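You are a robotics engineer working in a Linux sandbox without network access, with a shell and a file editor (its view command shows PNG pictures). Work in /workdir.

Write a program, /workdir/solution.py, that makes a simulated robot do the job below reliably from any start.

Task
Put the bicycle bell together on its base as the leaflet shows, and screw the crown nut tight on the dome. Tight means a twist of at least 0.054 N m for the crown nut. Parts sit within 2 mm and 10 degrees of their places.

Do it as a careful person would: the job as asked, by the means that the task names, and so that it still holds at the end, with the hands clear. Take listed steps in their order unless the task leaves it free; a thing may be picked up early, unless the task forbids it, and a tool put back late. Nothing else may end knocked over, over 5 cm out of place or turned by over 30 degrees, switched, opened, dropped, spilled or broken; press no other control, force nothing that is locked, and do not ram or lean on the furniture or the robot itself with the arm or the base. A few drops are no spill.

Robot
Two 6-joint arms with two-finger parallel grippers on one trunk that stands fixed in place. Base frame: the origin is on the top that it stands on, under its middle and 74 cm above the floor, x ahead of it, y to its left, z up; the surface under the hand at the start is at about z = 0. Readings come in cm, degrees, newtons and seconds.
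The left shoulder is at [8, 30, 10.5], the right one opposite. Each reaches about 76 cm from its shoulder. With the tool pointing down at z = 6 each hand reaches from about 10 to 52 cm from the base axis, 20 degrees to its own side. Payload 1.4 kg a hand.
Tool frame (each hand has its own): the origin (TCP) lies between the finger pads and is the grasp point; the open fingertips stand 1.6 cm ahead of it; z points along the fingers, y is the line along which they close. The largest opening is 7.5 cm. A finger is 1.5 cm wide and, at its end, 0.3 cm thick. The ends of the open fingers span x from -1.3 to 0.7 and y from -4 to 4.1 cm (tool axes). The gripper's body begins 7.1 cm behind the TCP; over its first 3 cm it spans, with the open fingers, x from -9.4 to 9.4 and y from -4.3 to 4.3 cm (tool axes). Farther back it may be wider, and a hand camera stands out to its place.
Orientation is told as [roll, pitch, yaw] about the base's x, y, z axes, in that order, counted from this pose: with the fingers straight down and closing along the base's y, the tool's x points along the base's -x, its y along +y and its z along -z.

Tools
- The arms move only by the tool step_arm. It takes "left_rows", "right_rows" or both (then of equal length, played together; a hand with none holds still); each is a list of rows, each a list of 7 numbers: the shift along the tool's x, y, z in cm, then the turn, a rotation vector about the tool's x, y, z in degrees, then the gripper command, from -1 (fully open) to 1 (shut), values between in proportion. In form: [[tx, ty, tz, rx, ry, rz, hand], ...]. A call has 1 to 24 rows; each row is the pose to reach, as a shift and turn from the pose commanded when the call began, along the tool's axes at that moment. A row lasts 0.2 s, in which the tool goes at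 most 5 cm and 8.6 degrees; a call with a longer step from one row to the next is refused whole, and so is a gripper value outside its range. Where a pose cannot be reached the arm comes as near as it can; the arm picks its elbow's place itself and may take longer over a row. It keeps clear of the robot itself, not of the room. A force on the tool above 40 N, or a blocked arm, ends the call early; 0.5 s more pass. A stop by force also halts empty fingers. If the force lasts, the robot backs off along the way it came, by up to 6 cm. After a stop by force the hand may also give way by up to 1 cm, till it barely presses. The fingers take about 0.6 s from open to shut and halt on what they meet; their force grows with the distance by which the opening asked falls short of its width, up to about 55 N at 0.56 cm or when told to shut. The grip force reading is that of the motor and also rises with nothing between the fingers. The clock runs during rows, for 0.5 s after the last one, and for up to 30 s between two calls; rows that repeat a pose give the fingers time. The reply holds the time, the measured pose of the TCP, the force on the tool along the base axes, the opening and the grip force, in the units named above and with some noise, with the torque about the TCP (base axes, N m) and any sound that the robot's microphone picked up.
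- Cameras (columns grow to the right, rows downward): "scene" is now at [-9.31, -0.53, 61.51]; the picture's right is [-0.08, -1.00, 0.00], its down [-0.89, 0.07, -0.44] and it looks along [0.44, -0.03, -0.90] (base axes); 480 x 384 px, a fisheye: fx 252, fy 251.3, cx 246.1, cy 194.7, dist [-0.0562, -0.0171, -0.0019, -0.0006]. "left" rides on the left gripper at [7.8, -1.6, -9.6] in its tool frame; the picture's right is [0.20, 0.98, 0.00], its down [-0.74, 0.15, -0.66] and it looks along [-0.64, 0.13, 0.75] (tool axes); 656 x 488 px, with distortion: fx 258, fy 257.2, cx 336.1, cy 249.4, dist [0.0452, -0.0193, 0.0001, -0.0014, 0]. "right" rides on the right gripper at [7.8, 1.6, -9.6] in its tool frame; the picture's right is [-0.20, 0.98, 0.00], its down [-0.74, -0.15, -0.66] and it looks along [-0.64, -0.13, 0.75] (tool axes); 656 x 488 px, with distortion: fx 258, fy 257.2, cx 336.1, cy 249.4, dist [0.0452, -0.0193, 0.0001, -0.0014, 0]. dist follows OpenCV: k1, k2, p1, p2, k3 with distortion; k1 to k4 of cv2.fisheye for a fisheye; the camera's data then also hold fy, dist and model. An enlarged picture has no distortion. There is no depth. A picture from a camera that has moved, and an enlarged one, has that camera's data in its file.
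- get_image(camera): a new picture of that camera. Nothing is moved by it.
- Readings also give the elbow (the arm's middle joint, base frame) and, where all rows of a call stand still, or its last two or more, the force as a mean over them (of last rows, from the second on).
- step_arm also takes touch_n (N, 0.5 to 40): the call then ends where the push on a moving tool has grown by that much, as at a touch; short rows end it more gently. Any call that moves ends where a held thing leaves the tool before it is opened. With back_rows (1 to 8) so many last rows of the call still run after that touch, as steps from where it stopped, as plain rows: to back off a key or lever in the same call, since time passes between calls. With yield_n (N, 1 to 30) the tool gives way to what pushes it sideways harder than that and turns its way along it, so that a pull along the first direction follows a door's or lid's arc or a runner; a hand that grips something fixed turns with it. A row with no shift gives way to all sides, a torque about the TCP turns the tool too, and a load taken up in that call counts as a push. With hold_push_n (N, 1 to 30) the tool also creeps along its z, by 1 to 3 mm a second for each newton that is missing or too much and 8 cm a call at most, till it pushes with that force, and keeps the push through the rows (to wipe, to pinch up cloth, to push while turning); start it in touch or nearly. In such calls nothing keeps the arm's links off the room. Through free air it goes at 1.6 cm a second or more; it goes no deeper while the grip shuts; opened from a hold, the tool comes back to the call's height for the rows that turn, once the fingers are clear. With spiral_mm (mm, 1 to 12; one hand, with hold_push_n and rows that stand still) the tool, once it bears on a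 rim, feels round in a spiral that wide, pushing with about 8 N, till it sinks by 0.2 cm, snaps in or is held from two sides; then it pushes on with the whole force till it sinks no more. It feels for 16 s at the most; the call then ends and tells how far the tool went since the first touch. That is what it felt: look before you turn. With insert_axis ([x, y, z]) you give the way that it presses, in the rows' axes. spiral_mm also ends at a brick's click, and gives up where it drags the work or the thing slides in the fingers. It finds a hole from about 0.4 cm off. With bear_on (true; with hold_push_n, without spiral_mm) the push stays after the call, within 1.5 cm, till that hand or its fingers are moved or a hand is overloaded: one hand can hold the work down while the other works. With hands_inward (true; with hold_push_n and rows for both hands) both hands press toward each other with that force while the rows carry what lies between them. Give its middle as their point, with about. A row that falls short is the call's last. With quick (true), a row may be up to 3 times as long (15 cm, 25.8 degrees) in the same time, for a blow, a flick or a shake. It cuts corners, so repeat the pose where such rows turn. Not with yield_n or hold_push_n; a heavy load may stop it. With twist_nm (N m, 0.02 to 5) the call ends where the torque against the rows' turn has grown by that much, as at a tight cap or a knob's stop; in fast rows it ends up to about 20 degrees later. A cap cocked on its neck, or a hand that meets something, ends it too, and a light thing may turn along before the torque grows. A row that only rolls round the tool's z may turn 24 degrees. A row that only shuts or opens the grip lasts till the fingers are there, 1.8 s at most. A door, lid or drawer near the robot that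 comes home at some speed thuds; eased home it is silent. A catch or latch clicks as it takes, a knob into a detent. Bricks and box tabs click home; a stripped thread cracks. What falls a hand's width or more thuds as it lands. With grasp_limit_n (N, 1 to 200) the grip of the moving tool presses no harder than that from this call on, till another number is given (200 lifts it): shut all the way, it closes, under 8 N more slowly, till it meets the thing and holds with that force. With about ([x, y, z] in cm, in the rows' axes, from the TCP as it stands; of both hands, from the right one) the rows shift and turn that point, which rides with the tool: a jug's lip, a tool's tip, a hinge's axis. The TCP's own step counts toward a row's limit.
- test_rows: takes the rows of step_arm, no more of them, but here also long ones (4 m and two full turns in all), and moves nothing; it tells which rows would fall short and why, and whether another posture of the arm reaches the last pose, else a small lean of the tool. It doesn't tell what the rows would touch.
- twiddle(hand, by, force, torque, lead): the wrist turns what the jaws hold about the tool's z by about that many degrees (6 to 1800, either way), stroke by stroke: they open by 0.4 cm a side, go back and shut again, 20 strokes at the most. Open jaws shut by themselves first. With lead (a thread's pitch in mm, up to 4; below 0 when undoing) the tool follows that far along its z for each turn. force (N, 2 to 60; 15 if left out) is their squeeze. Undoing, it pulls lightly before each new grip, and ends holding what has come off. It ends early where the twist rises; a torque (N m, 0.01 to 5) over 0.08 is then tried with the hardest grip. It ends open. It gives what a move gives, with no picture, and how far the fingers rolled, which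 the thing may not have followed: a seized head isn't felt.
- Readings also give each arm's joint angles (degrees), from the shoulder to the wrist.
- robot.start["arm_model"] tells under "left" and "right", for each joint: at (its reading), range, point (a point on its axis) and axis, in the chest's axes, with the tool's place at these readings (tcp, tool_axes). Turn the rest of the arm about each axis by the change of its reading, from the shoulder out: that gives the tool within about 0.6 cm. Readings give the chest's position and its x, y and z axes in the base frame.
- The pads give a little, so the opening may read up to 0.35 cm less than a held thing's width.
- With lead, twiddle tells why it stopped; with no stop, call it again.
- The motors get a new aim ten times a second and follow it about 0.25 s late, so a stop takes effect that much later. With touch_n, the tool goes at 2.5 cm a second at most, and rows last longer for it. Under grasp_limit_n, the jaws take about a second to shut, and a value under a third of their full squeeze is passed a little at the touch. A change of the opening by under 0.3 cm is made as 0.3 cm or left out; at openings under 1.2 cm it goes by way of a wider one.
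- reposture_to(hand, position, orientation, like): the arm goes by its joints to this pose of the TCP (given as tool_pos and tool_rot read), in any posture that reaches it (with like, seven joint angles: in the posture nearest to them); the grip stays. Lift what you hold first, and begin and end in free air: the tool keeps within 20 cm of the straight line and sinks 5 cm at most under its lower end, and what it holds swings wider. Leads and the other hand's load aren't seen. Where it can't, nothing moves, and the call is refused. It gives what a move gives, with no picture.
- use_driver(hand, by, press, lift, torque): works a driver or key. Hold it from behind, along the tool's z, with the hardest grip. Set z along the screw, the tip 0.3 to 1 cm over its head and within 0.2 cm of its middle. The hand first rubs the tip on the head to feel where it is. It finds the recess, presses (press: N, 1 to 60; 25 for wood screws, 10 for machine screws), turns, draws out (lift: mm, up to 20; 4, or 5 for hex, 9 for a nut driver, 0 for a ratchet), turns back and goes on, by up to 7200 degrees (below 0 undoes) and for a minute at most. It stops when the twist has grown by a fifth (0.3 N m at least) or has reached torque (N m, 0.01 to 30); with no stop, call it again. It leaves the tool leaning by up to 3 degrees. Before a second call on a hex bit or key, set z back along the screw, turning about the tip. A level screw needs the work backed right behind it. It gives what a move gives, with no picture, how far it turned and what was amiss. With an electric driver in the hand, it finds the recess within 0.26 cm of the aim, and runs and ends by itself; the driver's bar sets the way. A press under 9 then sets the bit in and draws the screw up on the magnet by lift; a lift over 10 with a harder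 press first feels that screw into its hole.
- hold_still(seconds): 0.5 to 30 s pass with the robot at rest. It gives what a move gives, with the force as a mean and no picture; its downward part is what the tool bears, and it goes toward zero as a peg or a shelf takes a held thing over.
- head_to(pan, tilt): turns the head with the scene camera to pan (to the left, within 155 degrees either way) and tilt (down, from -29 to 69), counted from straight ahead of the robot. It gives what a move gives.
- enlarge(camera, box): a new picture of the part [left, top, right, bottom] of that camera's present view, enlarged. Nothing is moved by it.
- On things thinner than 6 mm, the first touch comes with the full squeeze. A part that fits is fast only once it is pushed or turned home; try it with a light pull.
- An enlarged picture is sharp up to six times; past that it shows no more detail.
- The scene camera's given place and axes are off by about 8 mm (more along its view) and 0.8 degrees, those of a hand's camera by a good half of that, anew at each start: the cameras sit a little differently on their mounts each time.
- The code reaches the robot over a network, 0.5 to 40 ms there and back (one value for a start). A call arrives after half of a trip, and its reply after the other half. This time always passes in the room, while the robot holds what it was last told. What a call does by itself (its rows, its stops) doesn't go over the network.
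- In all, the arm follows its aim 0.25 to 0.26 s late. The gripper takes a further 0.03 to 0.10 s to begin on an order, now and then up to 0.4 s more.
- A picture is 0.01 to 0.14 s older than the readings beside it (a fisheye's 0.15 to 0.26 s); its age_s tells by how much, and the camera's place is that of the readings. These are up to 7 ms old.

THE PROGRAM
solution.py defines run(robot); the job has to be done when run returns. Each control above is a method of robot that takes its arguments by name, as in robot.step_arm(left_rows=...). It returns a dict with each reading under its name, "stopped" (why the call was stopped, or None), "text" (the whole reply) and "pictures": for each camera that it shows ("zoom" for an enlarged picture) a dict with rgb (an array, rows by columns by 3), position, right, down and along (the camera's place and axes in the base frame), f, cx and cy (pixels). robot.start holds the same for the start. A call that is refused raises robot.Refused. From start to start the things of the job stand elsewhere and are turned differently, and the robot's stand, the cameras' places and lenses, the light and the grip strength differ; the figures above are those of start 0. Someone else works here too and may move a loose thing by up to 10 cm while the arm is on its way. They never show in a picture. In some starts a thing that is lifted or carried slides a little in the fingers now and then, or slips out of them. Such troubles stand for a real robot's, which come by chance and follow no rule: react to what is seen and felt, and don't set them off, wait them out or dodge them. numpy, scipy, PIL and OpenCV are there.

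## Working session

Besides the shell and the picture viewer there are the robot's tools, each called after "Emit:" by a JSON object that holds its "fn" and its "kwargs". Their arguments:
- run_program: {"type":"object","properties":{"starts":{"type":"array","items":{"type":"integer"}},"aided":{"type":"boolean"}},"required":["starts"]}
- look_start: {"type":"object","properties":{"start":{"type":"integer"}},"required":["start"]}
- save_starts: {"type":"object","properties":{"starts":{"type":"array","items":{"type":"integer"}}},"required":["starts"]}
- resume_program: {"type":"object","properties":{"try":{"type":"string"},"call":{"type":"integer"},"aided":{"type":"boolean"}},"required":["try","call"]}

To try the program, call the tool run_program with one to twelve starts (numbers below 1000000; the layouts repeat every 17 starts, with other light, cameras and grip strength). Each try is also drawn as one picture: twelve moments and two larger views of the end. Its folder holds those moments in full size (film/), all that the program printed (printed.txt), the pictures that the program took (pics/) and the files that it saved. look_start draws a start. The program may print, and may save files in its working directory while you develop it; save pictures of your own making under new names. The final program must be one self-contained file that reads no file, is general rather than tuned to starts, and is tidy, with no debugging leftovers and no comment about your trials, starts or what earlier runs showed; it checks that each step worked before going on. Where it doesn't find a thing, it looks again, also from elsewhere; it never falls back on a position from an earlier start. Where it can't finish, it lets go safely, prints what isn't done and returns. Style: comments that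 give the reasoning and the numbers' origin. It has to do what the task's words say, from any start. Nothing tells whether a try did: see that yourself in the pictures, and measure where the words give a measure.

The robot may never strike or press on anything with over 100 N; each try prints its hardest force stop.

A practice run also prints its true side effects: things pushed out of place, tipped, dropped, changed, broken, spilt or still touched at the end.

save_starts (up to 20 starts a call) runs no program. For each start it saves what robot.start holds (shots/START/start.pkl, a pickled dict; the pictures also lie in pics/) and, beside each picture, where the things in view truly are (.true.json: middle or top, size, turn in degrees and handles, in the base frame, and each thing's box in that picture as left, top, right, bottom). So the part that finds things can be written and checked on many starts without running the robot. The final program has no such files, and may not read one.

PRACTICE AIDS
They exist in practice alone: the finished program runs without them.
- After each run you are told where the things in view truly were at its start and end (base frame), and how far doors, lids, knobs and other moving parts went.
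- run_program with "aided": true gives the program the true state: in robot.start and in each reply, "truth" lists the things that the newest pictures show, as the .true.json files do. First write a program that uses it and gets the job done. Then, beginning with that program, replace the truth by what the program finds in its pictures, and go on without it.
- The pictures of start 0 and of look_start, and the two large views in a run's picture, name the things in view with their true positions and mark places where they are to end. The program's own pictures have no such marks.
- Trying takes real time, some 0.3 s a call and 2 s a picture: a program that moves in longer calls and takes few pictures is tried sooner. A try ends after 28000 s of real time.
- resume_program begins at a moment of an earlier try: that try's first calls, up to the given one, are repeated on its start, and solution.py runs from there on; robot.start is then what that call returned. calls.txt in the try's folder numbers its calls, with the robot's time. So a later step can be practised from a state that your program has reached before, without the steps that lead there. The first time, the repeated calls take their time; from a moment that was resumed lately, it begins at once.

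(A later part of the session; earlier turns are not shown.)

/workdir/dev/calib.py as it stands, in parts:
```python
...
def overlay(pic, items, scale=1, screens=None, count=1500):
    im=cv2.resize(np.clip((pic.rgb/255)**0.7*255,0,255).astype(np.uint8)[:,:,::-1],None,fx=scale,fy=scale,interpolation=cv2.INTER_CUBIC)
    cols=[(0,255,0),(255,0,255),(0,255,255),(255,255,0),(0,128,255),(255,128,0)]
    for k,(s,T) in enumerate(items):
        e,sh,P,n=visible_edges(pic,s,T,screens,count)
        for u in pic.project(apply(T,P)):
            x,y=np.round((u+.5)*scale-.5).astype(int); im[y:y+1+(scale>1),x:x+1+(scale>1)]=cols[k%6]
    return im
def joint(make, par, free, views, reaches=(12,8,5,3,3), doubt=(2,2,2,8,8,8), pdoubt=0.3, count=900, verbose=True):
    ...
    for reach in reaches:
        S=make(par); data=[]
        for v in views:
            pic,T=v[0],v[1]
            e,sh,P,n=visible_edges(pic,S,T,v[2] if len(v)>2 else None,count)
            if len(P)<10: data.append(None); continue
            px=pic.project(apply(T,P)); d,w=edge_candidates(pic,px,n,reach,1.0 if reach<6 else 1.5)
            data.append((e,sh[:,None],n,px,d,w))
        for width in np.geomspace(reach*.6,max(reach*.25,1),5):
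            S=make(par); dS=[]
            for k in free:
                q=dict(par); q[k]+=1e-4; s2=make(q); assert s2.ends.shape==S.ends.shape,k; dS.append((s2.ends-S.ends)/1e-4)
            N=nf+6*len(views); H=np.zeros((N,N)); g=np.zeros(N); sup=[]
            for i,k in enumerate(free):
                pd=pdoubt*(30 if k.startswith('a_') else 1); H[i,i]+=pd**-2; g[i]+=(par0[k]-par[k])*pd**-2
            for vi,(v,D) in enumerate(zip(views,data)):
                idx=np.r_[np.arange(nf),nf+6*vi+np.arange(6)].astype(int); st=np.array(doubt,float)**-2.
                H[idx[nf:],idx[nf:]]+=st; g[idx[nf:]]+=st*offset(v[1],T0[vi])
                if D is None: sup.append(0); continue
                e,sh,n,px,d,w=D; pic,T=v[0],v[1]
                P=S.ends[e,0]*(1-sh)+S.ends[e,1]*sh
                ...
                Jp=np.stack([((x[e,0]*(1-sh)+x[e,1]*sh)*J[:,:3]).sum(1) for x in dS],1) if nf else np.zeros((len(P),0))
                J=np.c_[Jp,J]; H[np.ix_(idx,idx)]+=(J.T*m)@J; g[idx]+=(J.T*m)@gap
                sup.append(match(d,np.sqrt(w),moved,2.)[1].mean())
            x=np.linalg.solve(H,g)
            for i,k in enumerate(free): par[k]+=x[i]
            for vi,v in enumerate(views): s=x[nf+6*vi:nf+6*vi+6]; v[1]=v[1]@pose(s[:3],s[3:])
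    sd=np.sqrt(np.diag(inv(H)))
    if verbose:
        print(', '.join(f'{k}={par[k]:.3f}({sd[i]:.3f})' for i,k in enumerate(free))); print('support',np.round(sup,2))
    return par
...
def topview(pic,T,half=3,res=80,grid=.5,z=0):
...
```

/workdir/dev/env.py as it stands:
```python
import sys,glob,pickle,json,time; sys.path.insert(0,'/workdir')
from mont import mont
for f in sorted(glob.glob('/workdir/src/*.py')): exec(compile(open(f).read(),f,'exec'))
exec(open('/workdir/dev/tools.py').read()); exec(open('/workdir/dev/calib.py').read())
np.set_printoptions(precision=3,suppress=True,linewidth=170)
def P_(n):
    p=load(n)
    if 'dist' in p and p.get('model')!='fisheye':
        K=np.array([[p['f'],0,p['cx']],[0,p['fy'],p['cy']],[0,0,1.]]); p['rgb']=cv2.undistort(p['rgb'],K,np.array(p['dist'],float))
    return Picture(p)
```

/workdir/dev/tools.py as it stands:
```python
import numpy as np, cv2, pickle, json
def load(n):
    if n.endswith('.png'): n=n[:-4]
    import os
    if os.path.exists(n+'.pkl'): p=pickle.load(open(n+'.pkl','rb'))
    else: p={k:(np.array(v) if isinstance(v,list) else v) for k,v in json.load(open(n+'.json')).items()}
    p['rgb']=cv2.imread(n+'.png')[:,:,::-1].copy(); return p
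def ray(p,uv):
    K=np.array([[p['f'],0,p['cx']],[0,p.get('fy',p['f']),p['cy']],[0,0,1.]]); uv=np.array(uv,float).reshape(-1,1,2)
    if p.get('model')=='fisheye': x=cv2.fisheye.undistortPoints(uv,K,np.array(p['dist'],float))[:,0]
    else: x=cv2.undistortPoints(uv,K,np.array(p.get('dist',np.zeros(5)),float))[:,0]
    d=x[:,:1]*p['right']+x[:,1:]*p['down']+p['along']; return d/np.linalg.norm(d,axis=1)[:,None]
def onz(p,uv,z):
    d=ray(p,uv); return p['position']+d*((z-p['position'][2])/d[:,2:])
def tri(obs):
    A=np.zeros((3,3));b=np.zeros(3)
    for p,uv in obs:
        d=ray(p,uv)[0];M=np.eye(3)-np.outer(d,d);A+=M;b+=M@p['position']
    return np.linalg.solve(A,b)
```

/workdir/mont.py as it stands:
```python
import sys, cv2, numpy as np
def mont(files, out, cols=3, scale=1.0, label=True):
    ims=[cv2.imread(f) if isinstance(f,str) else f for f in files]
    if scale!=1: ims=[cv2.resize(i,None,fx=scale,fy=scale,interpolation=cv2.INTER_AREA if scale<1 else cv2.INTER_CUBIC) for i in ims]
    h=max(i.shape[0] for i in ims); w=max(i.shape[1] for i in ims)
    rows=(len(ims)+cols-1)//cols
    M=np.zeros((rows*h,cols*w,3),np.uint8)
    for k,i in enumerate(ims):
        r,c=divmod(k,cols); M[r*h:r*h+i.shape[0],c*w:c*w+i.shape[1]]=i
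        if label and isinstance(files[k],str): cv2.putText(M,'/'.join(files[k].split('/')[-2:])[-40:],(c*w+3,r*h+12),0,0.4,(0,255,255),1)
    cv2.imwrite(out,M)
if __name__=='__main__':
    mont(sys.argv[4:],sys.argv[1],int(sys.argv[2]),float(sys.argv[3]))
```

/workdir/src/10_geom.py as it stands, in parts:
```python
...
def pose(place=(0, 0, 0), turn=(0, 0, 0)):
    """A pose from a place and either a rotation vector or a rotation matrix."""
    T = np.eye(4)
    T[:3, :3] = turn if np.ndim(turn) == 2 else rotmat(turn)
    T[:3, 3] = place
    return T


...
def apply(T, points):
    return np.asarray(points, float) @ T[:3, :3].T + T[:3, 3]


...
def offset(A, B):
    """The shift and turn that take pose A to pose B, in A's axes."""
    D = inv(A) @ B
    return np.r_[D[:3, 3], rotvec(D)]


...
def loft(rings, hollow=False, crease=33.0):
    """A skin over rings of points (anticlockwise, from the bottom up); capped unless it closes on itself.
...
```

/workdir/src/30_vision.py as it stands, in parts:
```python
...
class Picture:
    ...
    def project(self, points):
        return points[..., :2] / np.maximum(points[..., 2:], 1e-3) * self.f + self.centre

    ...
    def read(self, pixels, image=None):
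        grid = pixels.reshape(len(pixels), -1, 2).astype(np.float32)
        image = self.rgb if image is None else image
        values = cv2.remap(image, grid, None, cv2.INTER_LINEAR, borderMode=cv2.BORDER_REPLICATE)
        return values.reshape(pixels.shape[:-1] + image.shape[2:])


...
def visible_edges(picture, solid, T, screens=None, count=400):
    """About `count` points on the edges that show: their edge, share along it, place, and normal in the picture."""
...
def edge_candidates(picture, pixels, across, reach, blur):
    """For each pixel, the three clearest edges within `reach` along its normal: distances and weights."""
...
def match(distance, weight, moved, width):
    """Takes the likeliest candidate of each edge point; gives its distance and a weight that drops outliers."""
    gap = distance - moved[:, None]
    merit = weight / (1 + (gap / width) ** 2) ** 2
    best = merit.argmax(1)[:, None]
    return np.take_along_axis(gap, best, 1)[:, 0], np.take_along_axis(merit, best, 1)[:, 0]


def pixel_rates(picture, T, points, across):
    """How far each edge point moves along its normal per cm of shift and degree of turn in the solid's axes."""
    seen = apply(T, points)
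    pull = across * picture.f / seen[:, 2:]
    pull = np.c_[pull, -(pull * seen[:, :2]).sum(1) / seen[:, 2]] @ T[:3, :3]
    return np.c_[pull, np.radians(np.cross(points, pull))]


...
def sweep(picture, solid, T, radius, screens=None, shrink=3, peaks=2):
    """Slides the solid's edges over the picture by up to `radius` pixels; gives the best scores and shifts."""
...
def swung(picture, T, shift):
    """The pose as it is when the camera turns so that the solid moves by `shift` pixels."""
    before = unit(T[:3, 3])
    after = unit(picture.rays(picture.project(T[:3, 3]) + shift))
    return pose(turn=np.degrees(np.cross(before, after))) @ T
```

View /workdir/pics/m.png

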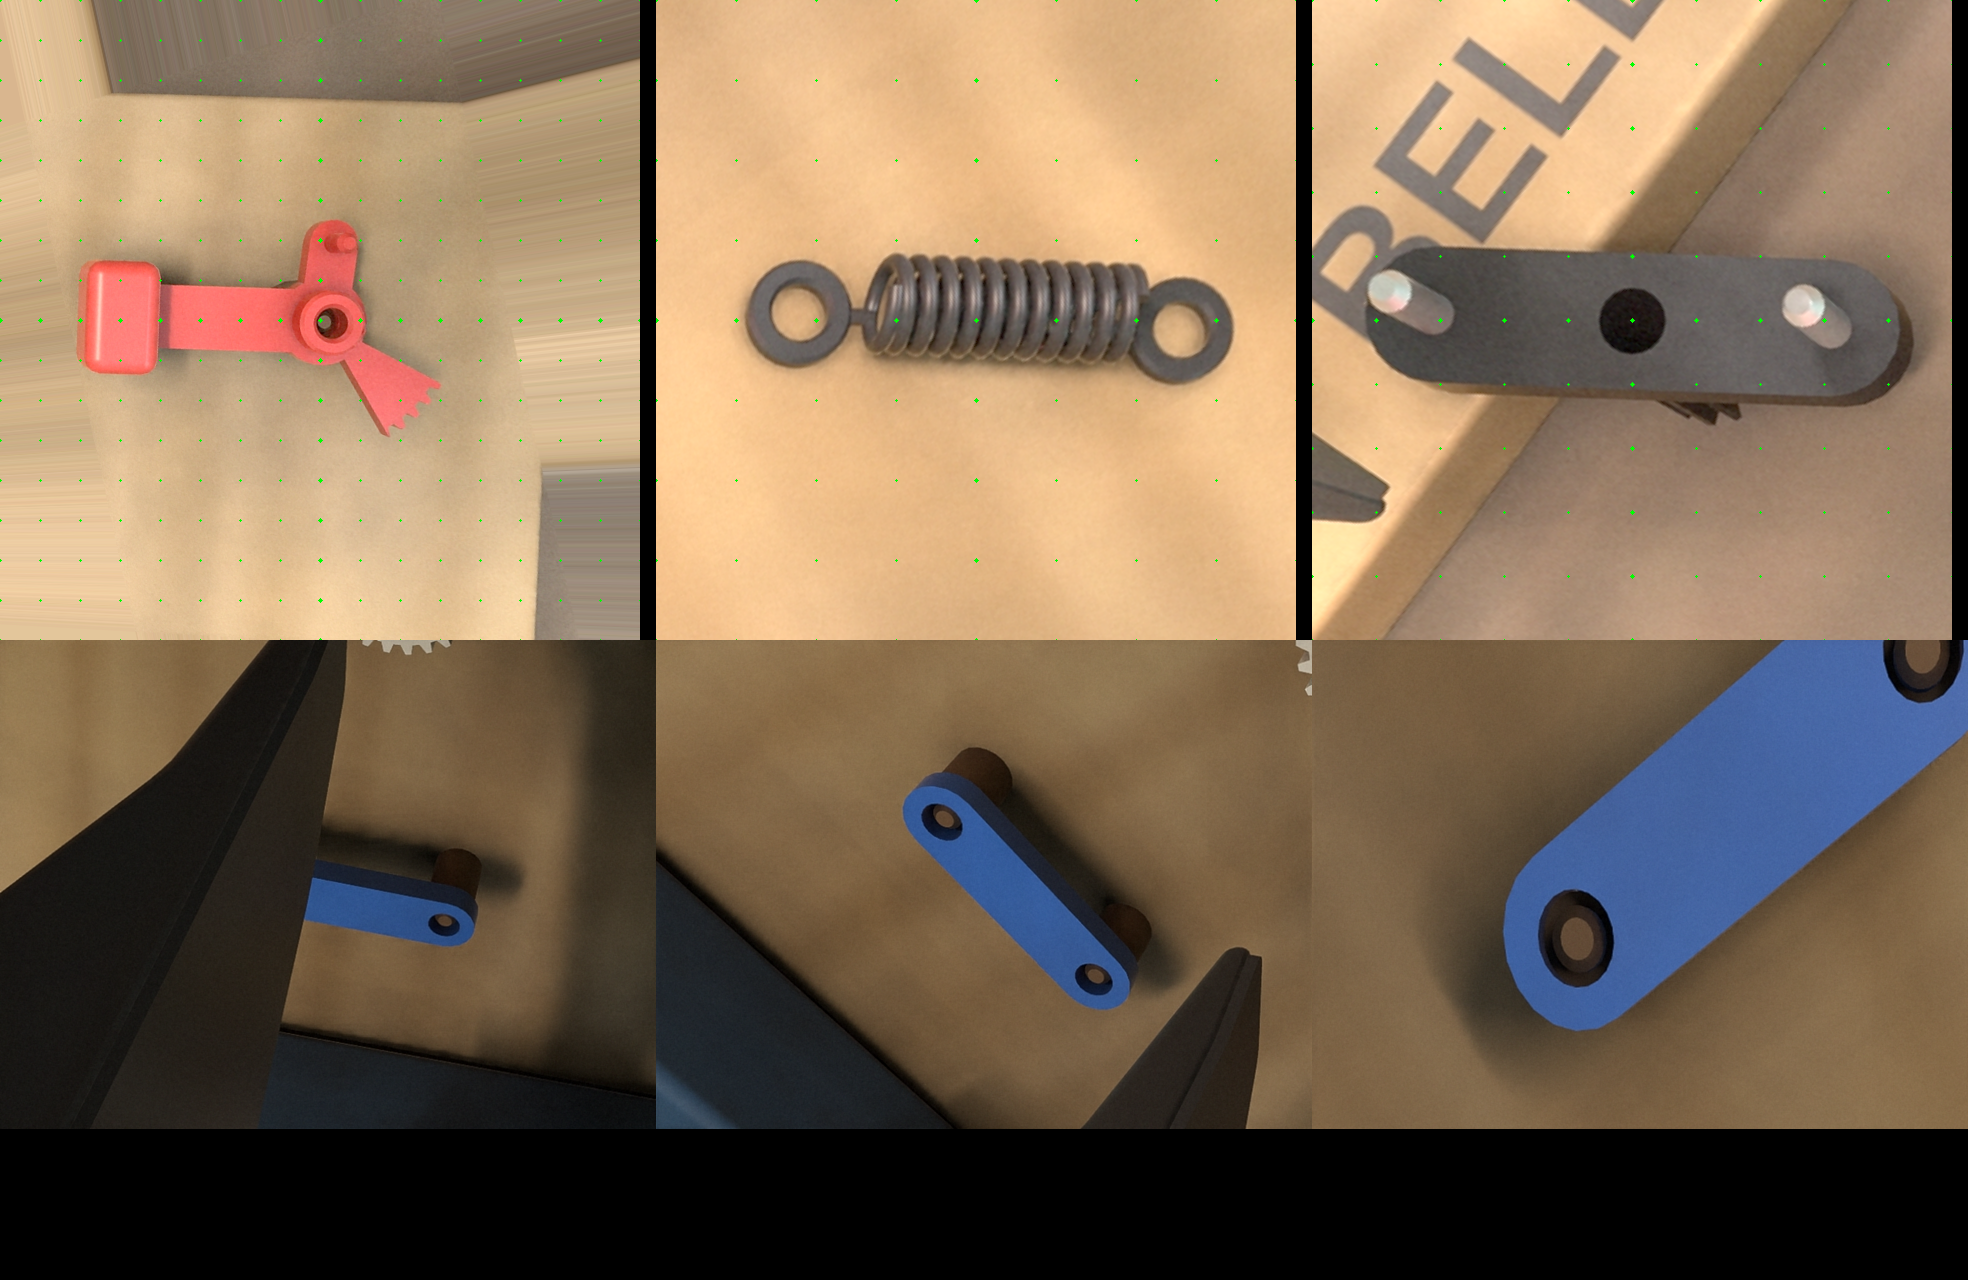

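```bash
cd /workdir; python3 - <<'EOF'
s=open('dev/calib.py').read()
s=s.replace('''        for width in np.geomspace(reach*.6,max(reach*.25,1),5):
            S=make(par); dS=[]
            for k in free:
                q=dict(par); q[k]+=1e-4; s2=make(q); assert s2.ends.shape==S.ends.shape,k; dS.append((s2.ends-S.ends)/1e-4)
''','''        dS=[]; E0=S.ends.copy(); pl=dict(par)
        for k in free:
            for h in (1e-4,-1e-4,1e-6,1e-8):
                q=dict(par); q[k]+=h; s2=make(q)
                if s2.ends.shape==S.ends.shape: break
            dS.append((s2.ends-S.ends)/h)
        for width in np.geomspace(reach*.6,max(reach*.25,1),5):
            S.ends=E0+sum(d*(par[k]-pl[k]) for d,k in zip(dS,free))
''')
open('dev/calib.py','w').write(s)
EOF
python3 dev/c_parts.py | grep -v '^t0\|^0/\|^/L\|^rt0'
```

```text
t=0.256(0.002), x1=-2.189(0.003), w=0.404(0.001), pw=0.701(0.001), pz0=0.003(0.004), pz1=1.003(0.004), pr=0.203(0.004), dr=0.556(0.001), hr=0.195(0.001), br=0.396(0.001), bh=0.563(0.002), sx=0.100(0.002), sy=0.998(0.002), ar=0.303(0.001), sr=0.125(0.001), sh=0.745(0.003), sc=0.055(0.002), root=1.605(0.007), tip=1.698(0.003), foot=0.187(0.015), crest=0.056(0.008), a_0=-57.292(0.152), a_p=7.612(0.064)
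support [0.75 0.78 0.84 0.81 0.76 0.81 0.81]
t=0.256(0.002), x1=-2.190(0.003), w=0.405(0.001), pw=0.701(0.001), pz0=0.000(0.004), pz1=1.002(0.004), pr=0.203(0.004), dr=0.556(0.001), hr=0.195(0.001), br=0.397(0.001), bh=0.563(0.002), sx=0.100(0.002), sy=0.998(0.001), ar=0.303(0.001), sr=0.125(0.001), sh=0.744(0.003), sc=0.055(0.002), root=1.666(0.005), tip=1.697(0.003), foot=0.113(0.023), crest=0.035(0.011), a_0=-57.629(0.196), a_p=7.790(0.089)
support [0.75 0.77 0.85 0.8  0.75 0.81 0.81]
root=0.797(0.001), foot=0.127(0.001), crest=0.063(0.001), z0=0.247(0.003), hr=0.187(0.001)
support [0.34 0.51 0.43 0.4  0.59]
root=0.795(0.001), foot=0.127(0.001), crest=0.063(0.001), z0=0.244(0.003), hr=0.185(0.001)
support [0.34 0.52 0.46 0.39 0.58]
r=0.385(0.001), t=0.323(0.002), hr=0.198(0.001)
support [0.98 0.95 0.68 0.76]
r=0.384(0.001), t=0.326(0.002), hr=0.198(0.001)
support [0.98 0.95 0.69 0.77]
r=0.243(0.001), c=0.042(0.001), d=0.053(0.001), h=0.357(0.002)
support [0.92 0.91 0.92]
r=0.243(0.001), c=0.042(0.001), d=0.053(0.001), h=0.357(0.002)
support [0.92 0.92 0.91]
cr=0.249(0.001), cl=0.823(0.002), r=0.183(0.001), R=0.338(0.001), t=0.043(0.001)
support [0.73 0.74 0.6  0.78]
cr=0.248(0.001), cl=0.816(0.002), r=0.183(0.001), R=0.339(0.001), t=0.043(0.001)
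support [0.73 0.75 0.63 0.78]
e=1.599(0.002), r=0.554(0.001), z0=0.995(0.003), hr=0.267(0.002), pr=0.165(0.001), ph=1.896(0.004), pc=0.074(0.002)
support [0.92 0.86 0.92]
e=1.599(0.002), r=0.554(0.001), z0=0.994(0.003), hr=0.267(0.002), pr=0.165(0.001), ph=1.896(0.004), pc=0.074(0.002)
support [0.92 0.86 0.92]
```

View /workdir/pics/m.png

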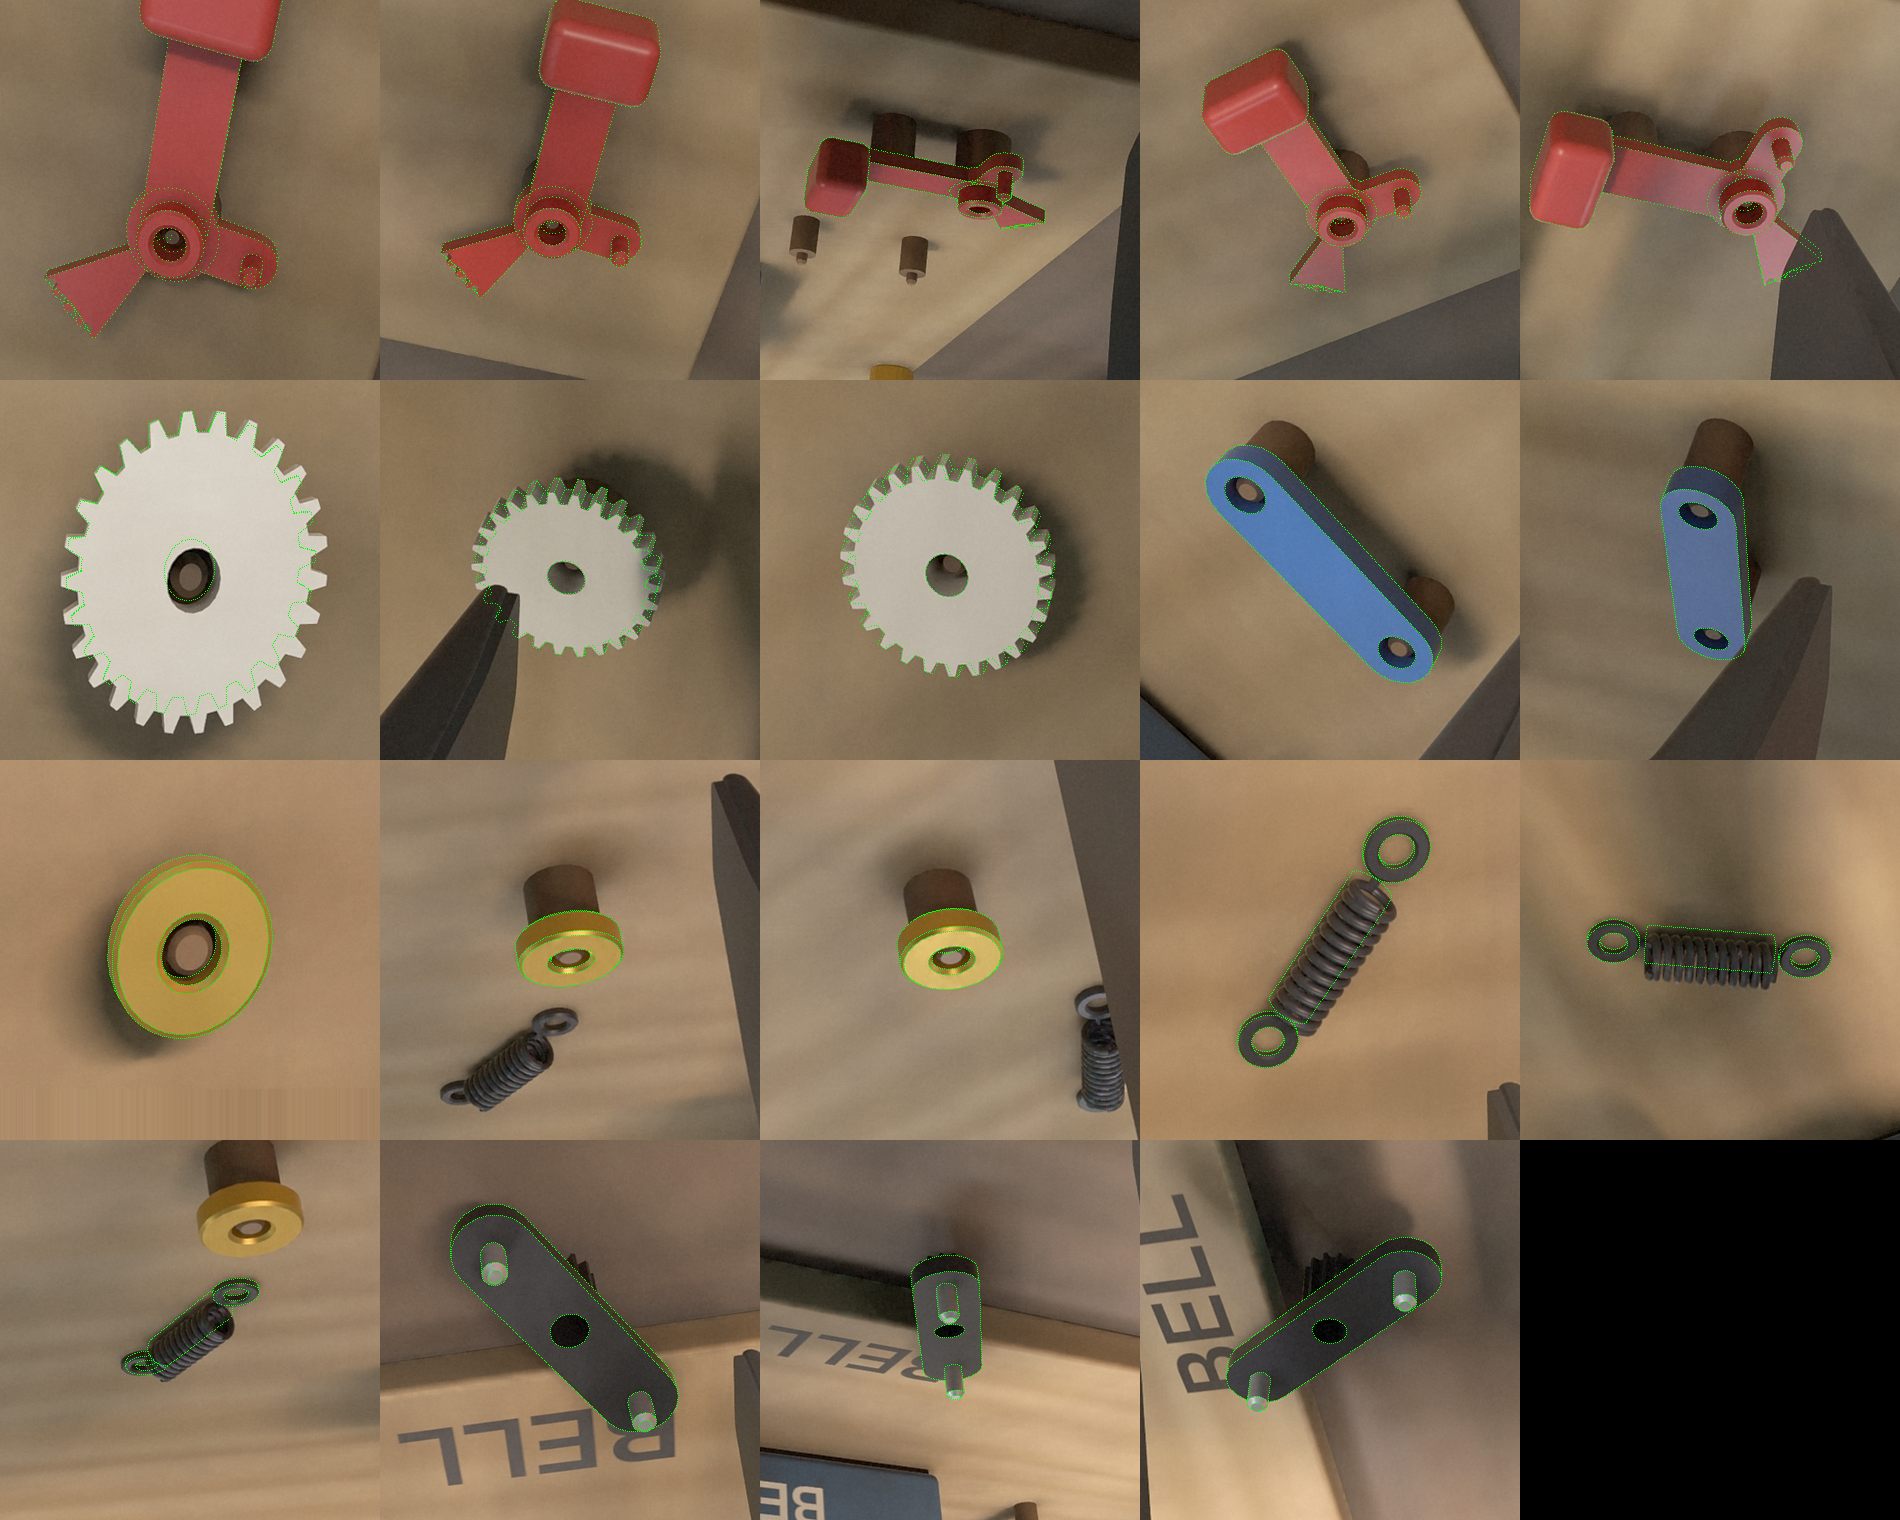

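```bash
cd /workdir; cat >> dev/calib.py <<'EOF'
def joint2(par, free, views, poses, reaches=(12,8,5,3,3), doubt=(2,2,2,8,8,8), pdoubt=0.3, count=900):
    # views: list of (pic, make, group, screens, pre) ; T = pre @ poses[group]
    par=dict(par); par0=dict(par); T0=[p.copy() for p in poses]; nf=len(free)
    for reach in reaches:
        data=[]; pl=dict(par); cache={}
        for pic,make,gi,scr,pre in views:
            if make not in cache:
                S=make(par); dS=[]
                for k in free:
                    for h in (1e-4,-1e-4,1e-6,1e-8):
                        q=dict(par); q[k]+=h; s2=make(q)
                        if s2.ends.shape==S.ends.shape: break
                    dS.append((s2.ends-S.ends)/h)
                cache[make]=S,dS
            S,dS=cache[make]; T=pre@poses[gi]
            e,sh,P,n=visible_edges(pic,S,T,scr,count)
            if len(P)<10: data.append(None); continue
            px=pic.project(apply(T,P)); d,w=edge_candidates(pic,px,n,reach,1.0 if reach<6 else 1.5); sh=sh[:,None]
            data.append((P,np.stack([x[e,0]*(1-sh)+x[e,1]*sh for x in dS],2) if nf else np.zeros((len(P),3,0)),n,px,d,w))
        for width in np.geomspace(reach*.6,max(reach*.25,1),5):
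            N=nf+6*len(poses); H=np.zeros((N,N)); g=np.zeros(N); sup=[]
            for i,k in enumerate(free):
                pd=pdoubt*(30 if k.startswith('a_') else 1); H[i,i]+=pd**-2; g[i]+=(par0[k]-par[k])*pd**-2
            for gi in range(len(poses)):
                idx=nf+6*gi+np.arange(6); st=np.array(doubt[gi] if np.ndim(doubt)==2 else doubt,float)**-2.; H[idx,idx]+=st; g[idx]+=st*offset(poses[gi],T0[gi])
            dp=np.array([par[k]-pl[k] for k in free])
            for (pic,make,gi,scr,pre),D in zip(views,data):
                if D is None: sup.append(0); continue
                idx=np.r_[np.arange(nf),nf+6*gi+np.arange(6)].astype(int)
                P,dP,n,px,d,w=D; T=pre@poses[gi]; P=P+dP@dp
                moved=((pic.project(apply(T,P))-px)*n).sum(1); gap,m=match(d,w,moved,width)
                J=pixel_rates(pic,T,P,n); J=np.c_[np.einsum('ij,ijk->ik',J[:,:3],dP),J]
                H[np.ix_(idx,idx)]+=(J.T*m)@J; g[idx]+=(J.T*m)@gap; sup.append(match(d,np.sqrt(w),moved,2.)[1].mean())
            x=np.linalg.solve(H,g)
            for i,k in enumerate(free): par[k]+=x[i]
            for gi in range(len(poses)): s=x[nf+6*gi:nf+6*gi+6]; poses[gi]=poses[gi]@pose(s[:3],s[3:])
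    sd=np.sqrt(np.diag(inv(H)))
    print(', '.join(f'{k}={par[k]:.3f}({sd[i]:.3f})' for i,k in enumerate(free))); print('support',np.round(sup,2))
    return par
EOF
cat > dev/c_finger.py <<'EOF'
exec(open('/workdir/dev/env.py').read())
def finger(p,w):
    s=None
    for k in (1,-1):
        rings=[]
        for i in (3,2,1,0):
            z,xf,xb,yi,yf,yb=(p[f'{n}{i}'] for n in ('z','xf','xb','yi','yf','yb'))
            r=[(xf,w/2+yi,z),(xf,w/2+yf,z),(xb,w/2+yb,z),(xb,w/2+yi,z)]
            r=np.array(r)*(1,k,1); rings.append(r if k>0 else r[::-1])
        f=loft(rings,crease=100); s=f if s is None else s+f
    return s
par=dict(z0=1.6,xf0=.25,xb0=-.35,yi0=0,yf0=.15,yb0=.15, z1=1.45,xf1=.33,xb1=-.5,yi1=0,yf1=.22,yb1=.22, z2=-.5,xf2=.6,xb2=-1.6,yi2=0,yf2=.62,yb2=.62, z3=-4.5,xf3=1.1,xb3=-4.2,yi3=0.1,yf3=2.2,yb3=2.2)
d='runs/005_start0/'
st=pickle.load(open('shots/0/start.pkl','rb'))
def toolpose(p,r): return pose(p,Rotation.from_euler('xyz',r,degrees=True).as_matrix()@FINGERS_DOWN)
views=[];poses=[]
W={'-1':7.5,'0':3.75,'0.6':1.5,'1':0.0}
def mk(w): return lambda p: finger(p,w)
MK={k:mk(w) for k,w in W.items()}
for gi,side in enumerate(('right','left')):
    for g in W:
        pic=P_(d+f'own_{side}_{g}'); views.append((pic,MK[g],gi,None,np.eye(4)))
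    poses.append(inv(pic.camera)@toolpose(st[side+'_tool_pos'],st[side+'_tool_rot']))
m26=mk(2.61)
for k in range(3):
    pic=P_(d+f'other{k}'); p,R,w=pickle.load(open(d+f'other{k}_tool.pkl','rb')); views.append((pic,m26,2+k,None,np.eye(4))); poses.append(inv(pic.camera)@pose(p,R))
def show(): mont([overlay(v[0],[(v[1](par),poses[v[2]])],count=800) for v in [views[i] for i in (0,2,3,5,8,9,10)]],'pics/m.png',4,.75)
if __name__=='__main__':
    for gi,vi in ((0,1),(1,5),(2,8),(3,9),(4,10)):
        v=views[vi]; c=sweep(v[0],v[1](par),poses[gi],70,shrink=4); print(c); poses[gi]=swung(v[0],poses[gi],c[0][1])
    free=[k for k in par if k not in('z0','yi0','z3','xf0')]
    db=[(.4,.4,.4,.4,.4,.4)]*2+[(1,1,1,3,3,3)]*3
    for it in range(2): par=joint2(par,free,views,poses,reaches=(24,16,10,6,4,3),doubt=db)
    pickle.dump((par,poses),open('dev/finger.pkl','wb'))
    show()
EOF
python3 dev/c_finger.py && echo ok
```

```text
[(0.18503515422344208, array([20., 40.])), (0.12206447869539261, array([8., 8.]))]
[(0.27481988072395325, array([ 8., 16.])), (0.21225742995738983, array([  8., -16.]))]
[(0.2754014730453491, array([ 8., 64.])), (0.2431332767009735, array([20.,  4.]))]
[(0.3040984272956848, array([24., 16.])), (0.27464038133621216, array([-4., 64.]))]
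[(0.3769789934158325, array([20., 16.])), (0.2668904960155487, array([ 8., 40.]))]
xb0=-0.774(0.085), yf0=0.324(0.014), yb0=0.335(0.035), z1=1.686(0.011), xf1=0.247(0.021), xb1=-0.776(0.026), yi1=-0.028(0.003), yf1=0.310(0.004), yb1=0.298(0.014), z2=-0.981(0.017), xf2=0.470(0.021), xb2=-2.916(0.026), yi2=0.058(0.002), yf2=0.759(0.006), yb2=0.877(0.012), xf3=0.719(0.025), xb3=-5.439(0.023), yi3=0.266(0.002), yf3=2.236(0.005), yb3=2.759(0.006)
support [0.23 0.39 0.37 0.23 0.73 0.55 0.63 0.18 0.33 0.54 0.59]
xb0=-0.004(0.024), yf0=0.337(0.013), yb0=0.635(0.021), z1=1.891(0.009), xf1=0.219(0.013), xb1=-0.895(0.019), yi1=-0.007(0.003), yf1=0.291(0.004), yb1=0.230(0.008), z2=-0.634(0.015), xf2=0.522(0.013), xb2=-2.703(0.018), yi2=0.064(0.002), yf2=0.722(0.006), yb2=0.808(0.009), xf3=0.979(0.016), xb3=-5.346(0.015), yi3=0.282(0.002), yf3=2.345(0.005), yb3=2.673(0.006)
support [0.26 0.38 0.3  0.28 0.76 0.6  0.63 0.17 0.38 0.56 0.62]
ok
```

```bash
cd /workdir; python3 - <<'EOF'
exec(open('/workdir/dev/env.py').read())
d='runs/005_start0/'
ims=[]
# rectify the other hand's views into the tool's own planes
for k,pl,uv in ((0,'xz',(0,0)),(2,'yz',(0,0))):
    pic=P_(d+f'other{k}'); p,R,w=pickle.load(open(d+f'other{k}_tool.pkl','rb')); T=inv(pic.camera)@pose(p,R)
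    if pl=='xz': Q=T@pose((-1,1.5,-1),np.array([[1,0,0],[0,0,1],[0,-1,0]]).T*1.0)
    else: Q=T@pose((.5,0,-1),np.array([[0,1,0],[0,0,1],[1,0,0]]).T*1.0)
    ims.append(topview(pic,Q,4,80))
a=cv2.imread(d+'own_right_0.6.png')[80:240,220:380]; ims.append(cv2.resize((255*(a/255)**.6).astype(np.uint8),(640,640),interpolation=cv2.INTER_CUBIC))
mont(ims,'pics/m.png',3)
EOF
```

```text
(no output)
```

View /workdir/pics/m.png

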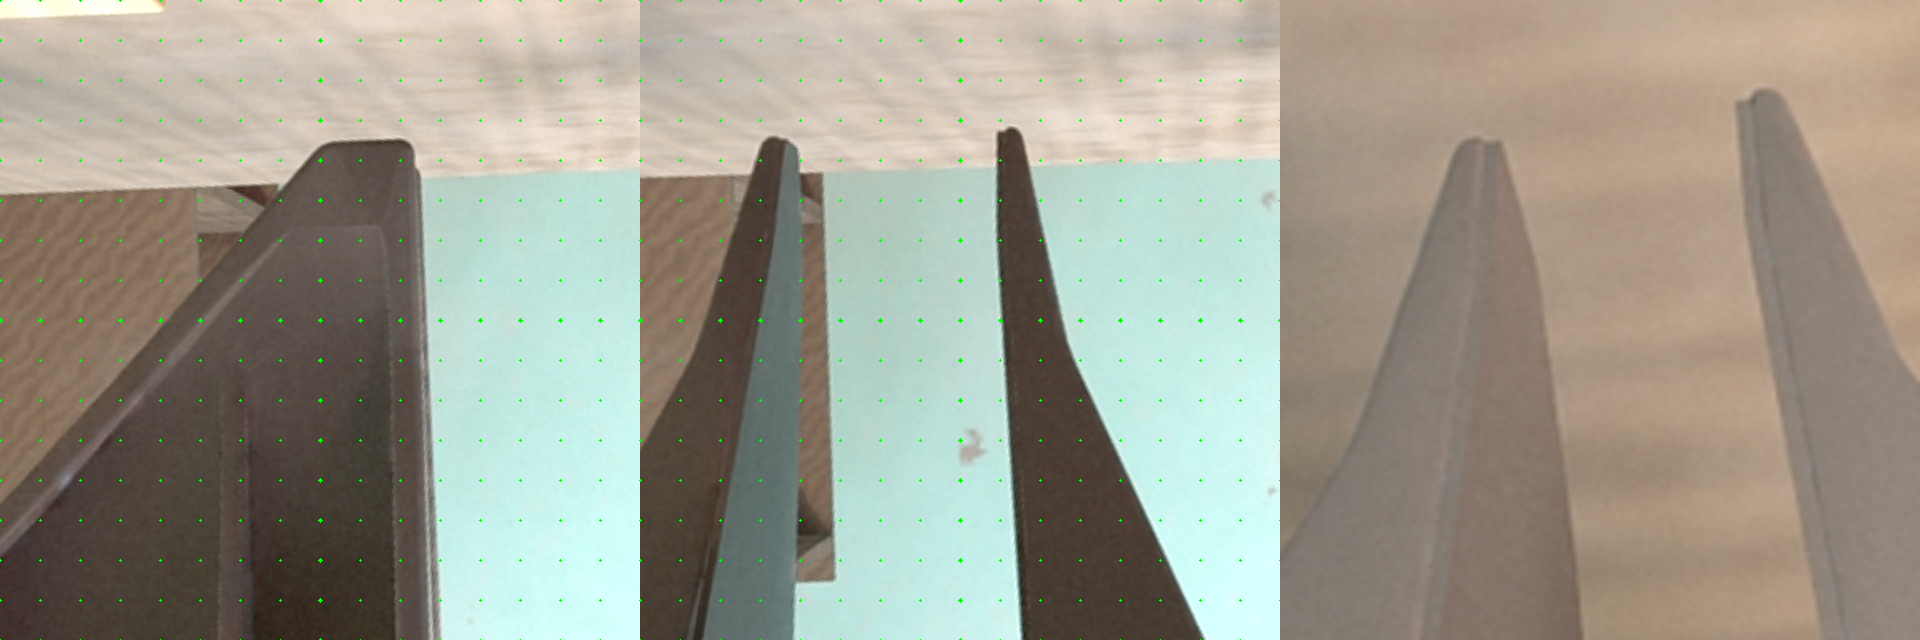

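```bash
cd /workdir; python3 - <<'EOF'
s=open('dev/c_finger.py').read()
import re
s=re.sub(r"par=dict\(z0.*\n","par=dict(z0=1.6,xf0=.58,xb0=-.3,yi0=0.02,yf0=.2,yb0=.2, z1=1.45,xf1=.7,xb1=-.5,yi1=0,yf1=.3,yb1=.3, z2=-1.1,xf2=.7,xb2=-2.75,yi2=0.05,yf2=.75,yb2=.75, z3=-4.5,xf3=.7,xb3=-5.7,yi3=0.27,yf3=2.3,yb3=2.3)\n",s)
s=s.replace("poses[gi]=swung(v[0],poses[gi],c[0][1])","poses[gi]=swung(v[0],poses[gi],c[0][1])\n    poses[0]=put(views[2][0],poses[0],(.62,.87,1.58),(339,102))")
s=s.replace("'z3','xf0')","'z3','xf1','z1')").replace("(24,16,10,6,4,3),doubt=db)","(16,10,6,4,3),doubt=db,pdoubt=.05)")
open('dev/c_finger.py','w').write(s)
EOF
python3 dev/c_finger.py && echo ok
```

```text
[(0.25945842266082764, array([12., 28.])), (0.11819018423557281, array([  0., -40.]))]
[(0.37436750531196594, array([12., 12.])), (0.18720194697380066, array([ 16., -48.]))]
[(0.3979385197162628, array([16., 16.])), (0.31054243445396423, array([ 4., 64.]))]
[(0.3249087333679199, array([24., 24.])), (0.28069809079170227, array([48., 72.]))]
[(0.40430155396461487, array([16., 24.])), (0.18237170577049255, array([36., 72.]))]
xf0=0.854(0.010), xb0=-0.346(0.040), yf0=0.271(0.009), yb0=0.201(0.046), xb1=-0.668(0.012), yi1=-0.030(0.002), yf1=0.380(0.005), yb1=0.359(0.012), z2=-0.947(0.015), xf2=0.690(0.009), xb2=-2.957(0.017), yi2=0.086(0.002), yf2=0.782(0.005), yb2=0.837(0.011), xf3=0.577(0.012), xb3=-6.326(0.013), yi3=0.309(0.002), yf3=2.258(0.005), yb3=2.613(0.008)
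support [0.53 0.56 0.63 0.08 0.77 0.55 0.6  0.11 0.62 0.52 0.63]
xf0=0.843(0.009), xb0=-0.378(0.044), yf0=0.252(0.009), yb0=0.228(0.045), xb1=-0.757(0.012), yi1=-0.015(0.002), yf1=0.362(0.005), yb1=0.350(0.012), z2=-0.940(0.015), xf2=0.623(0.009), xb2=-3.085(0.017), yi2=0.094(0.002), yf2=0.775(0.005), yb2=0.840(0.010), xf3=0.470(0.013), xb3=-6.565(0.013), yi3=0.315(0.002), yf3=2.257(0.005), yb3=2.619(0.009)
support [0.7  0.55 0.62 0.09 0.78 0.57 0.58 0.11 0.62 0.52 0.65]
ok
```

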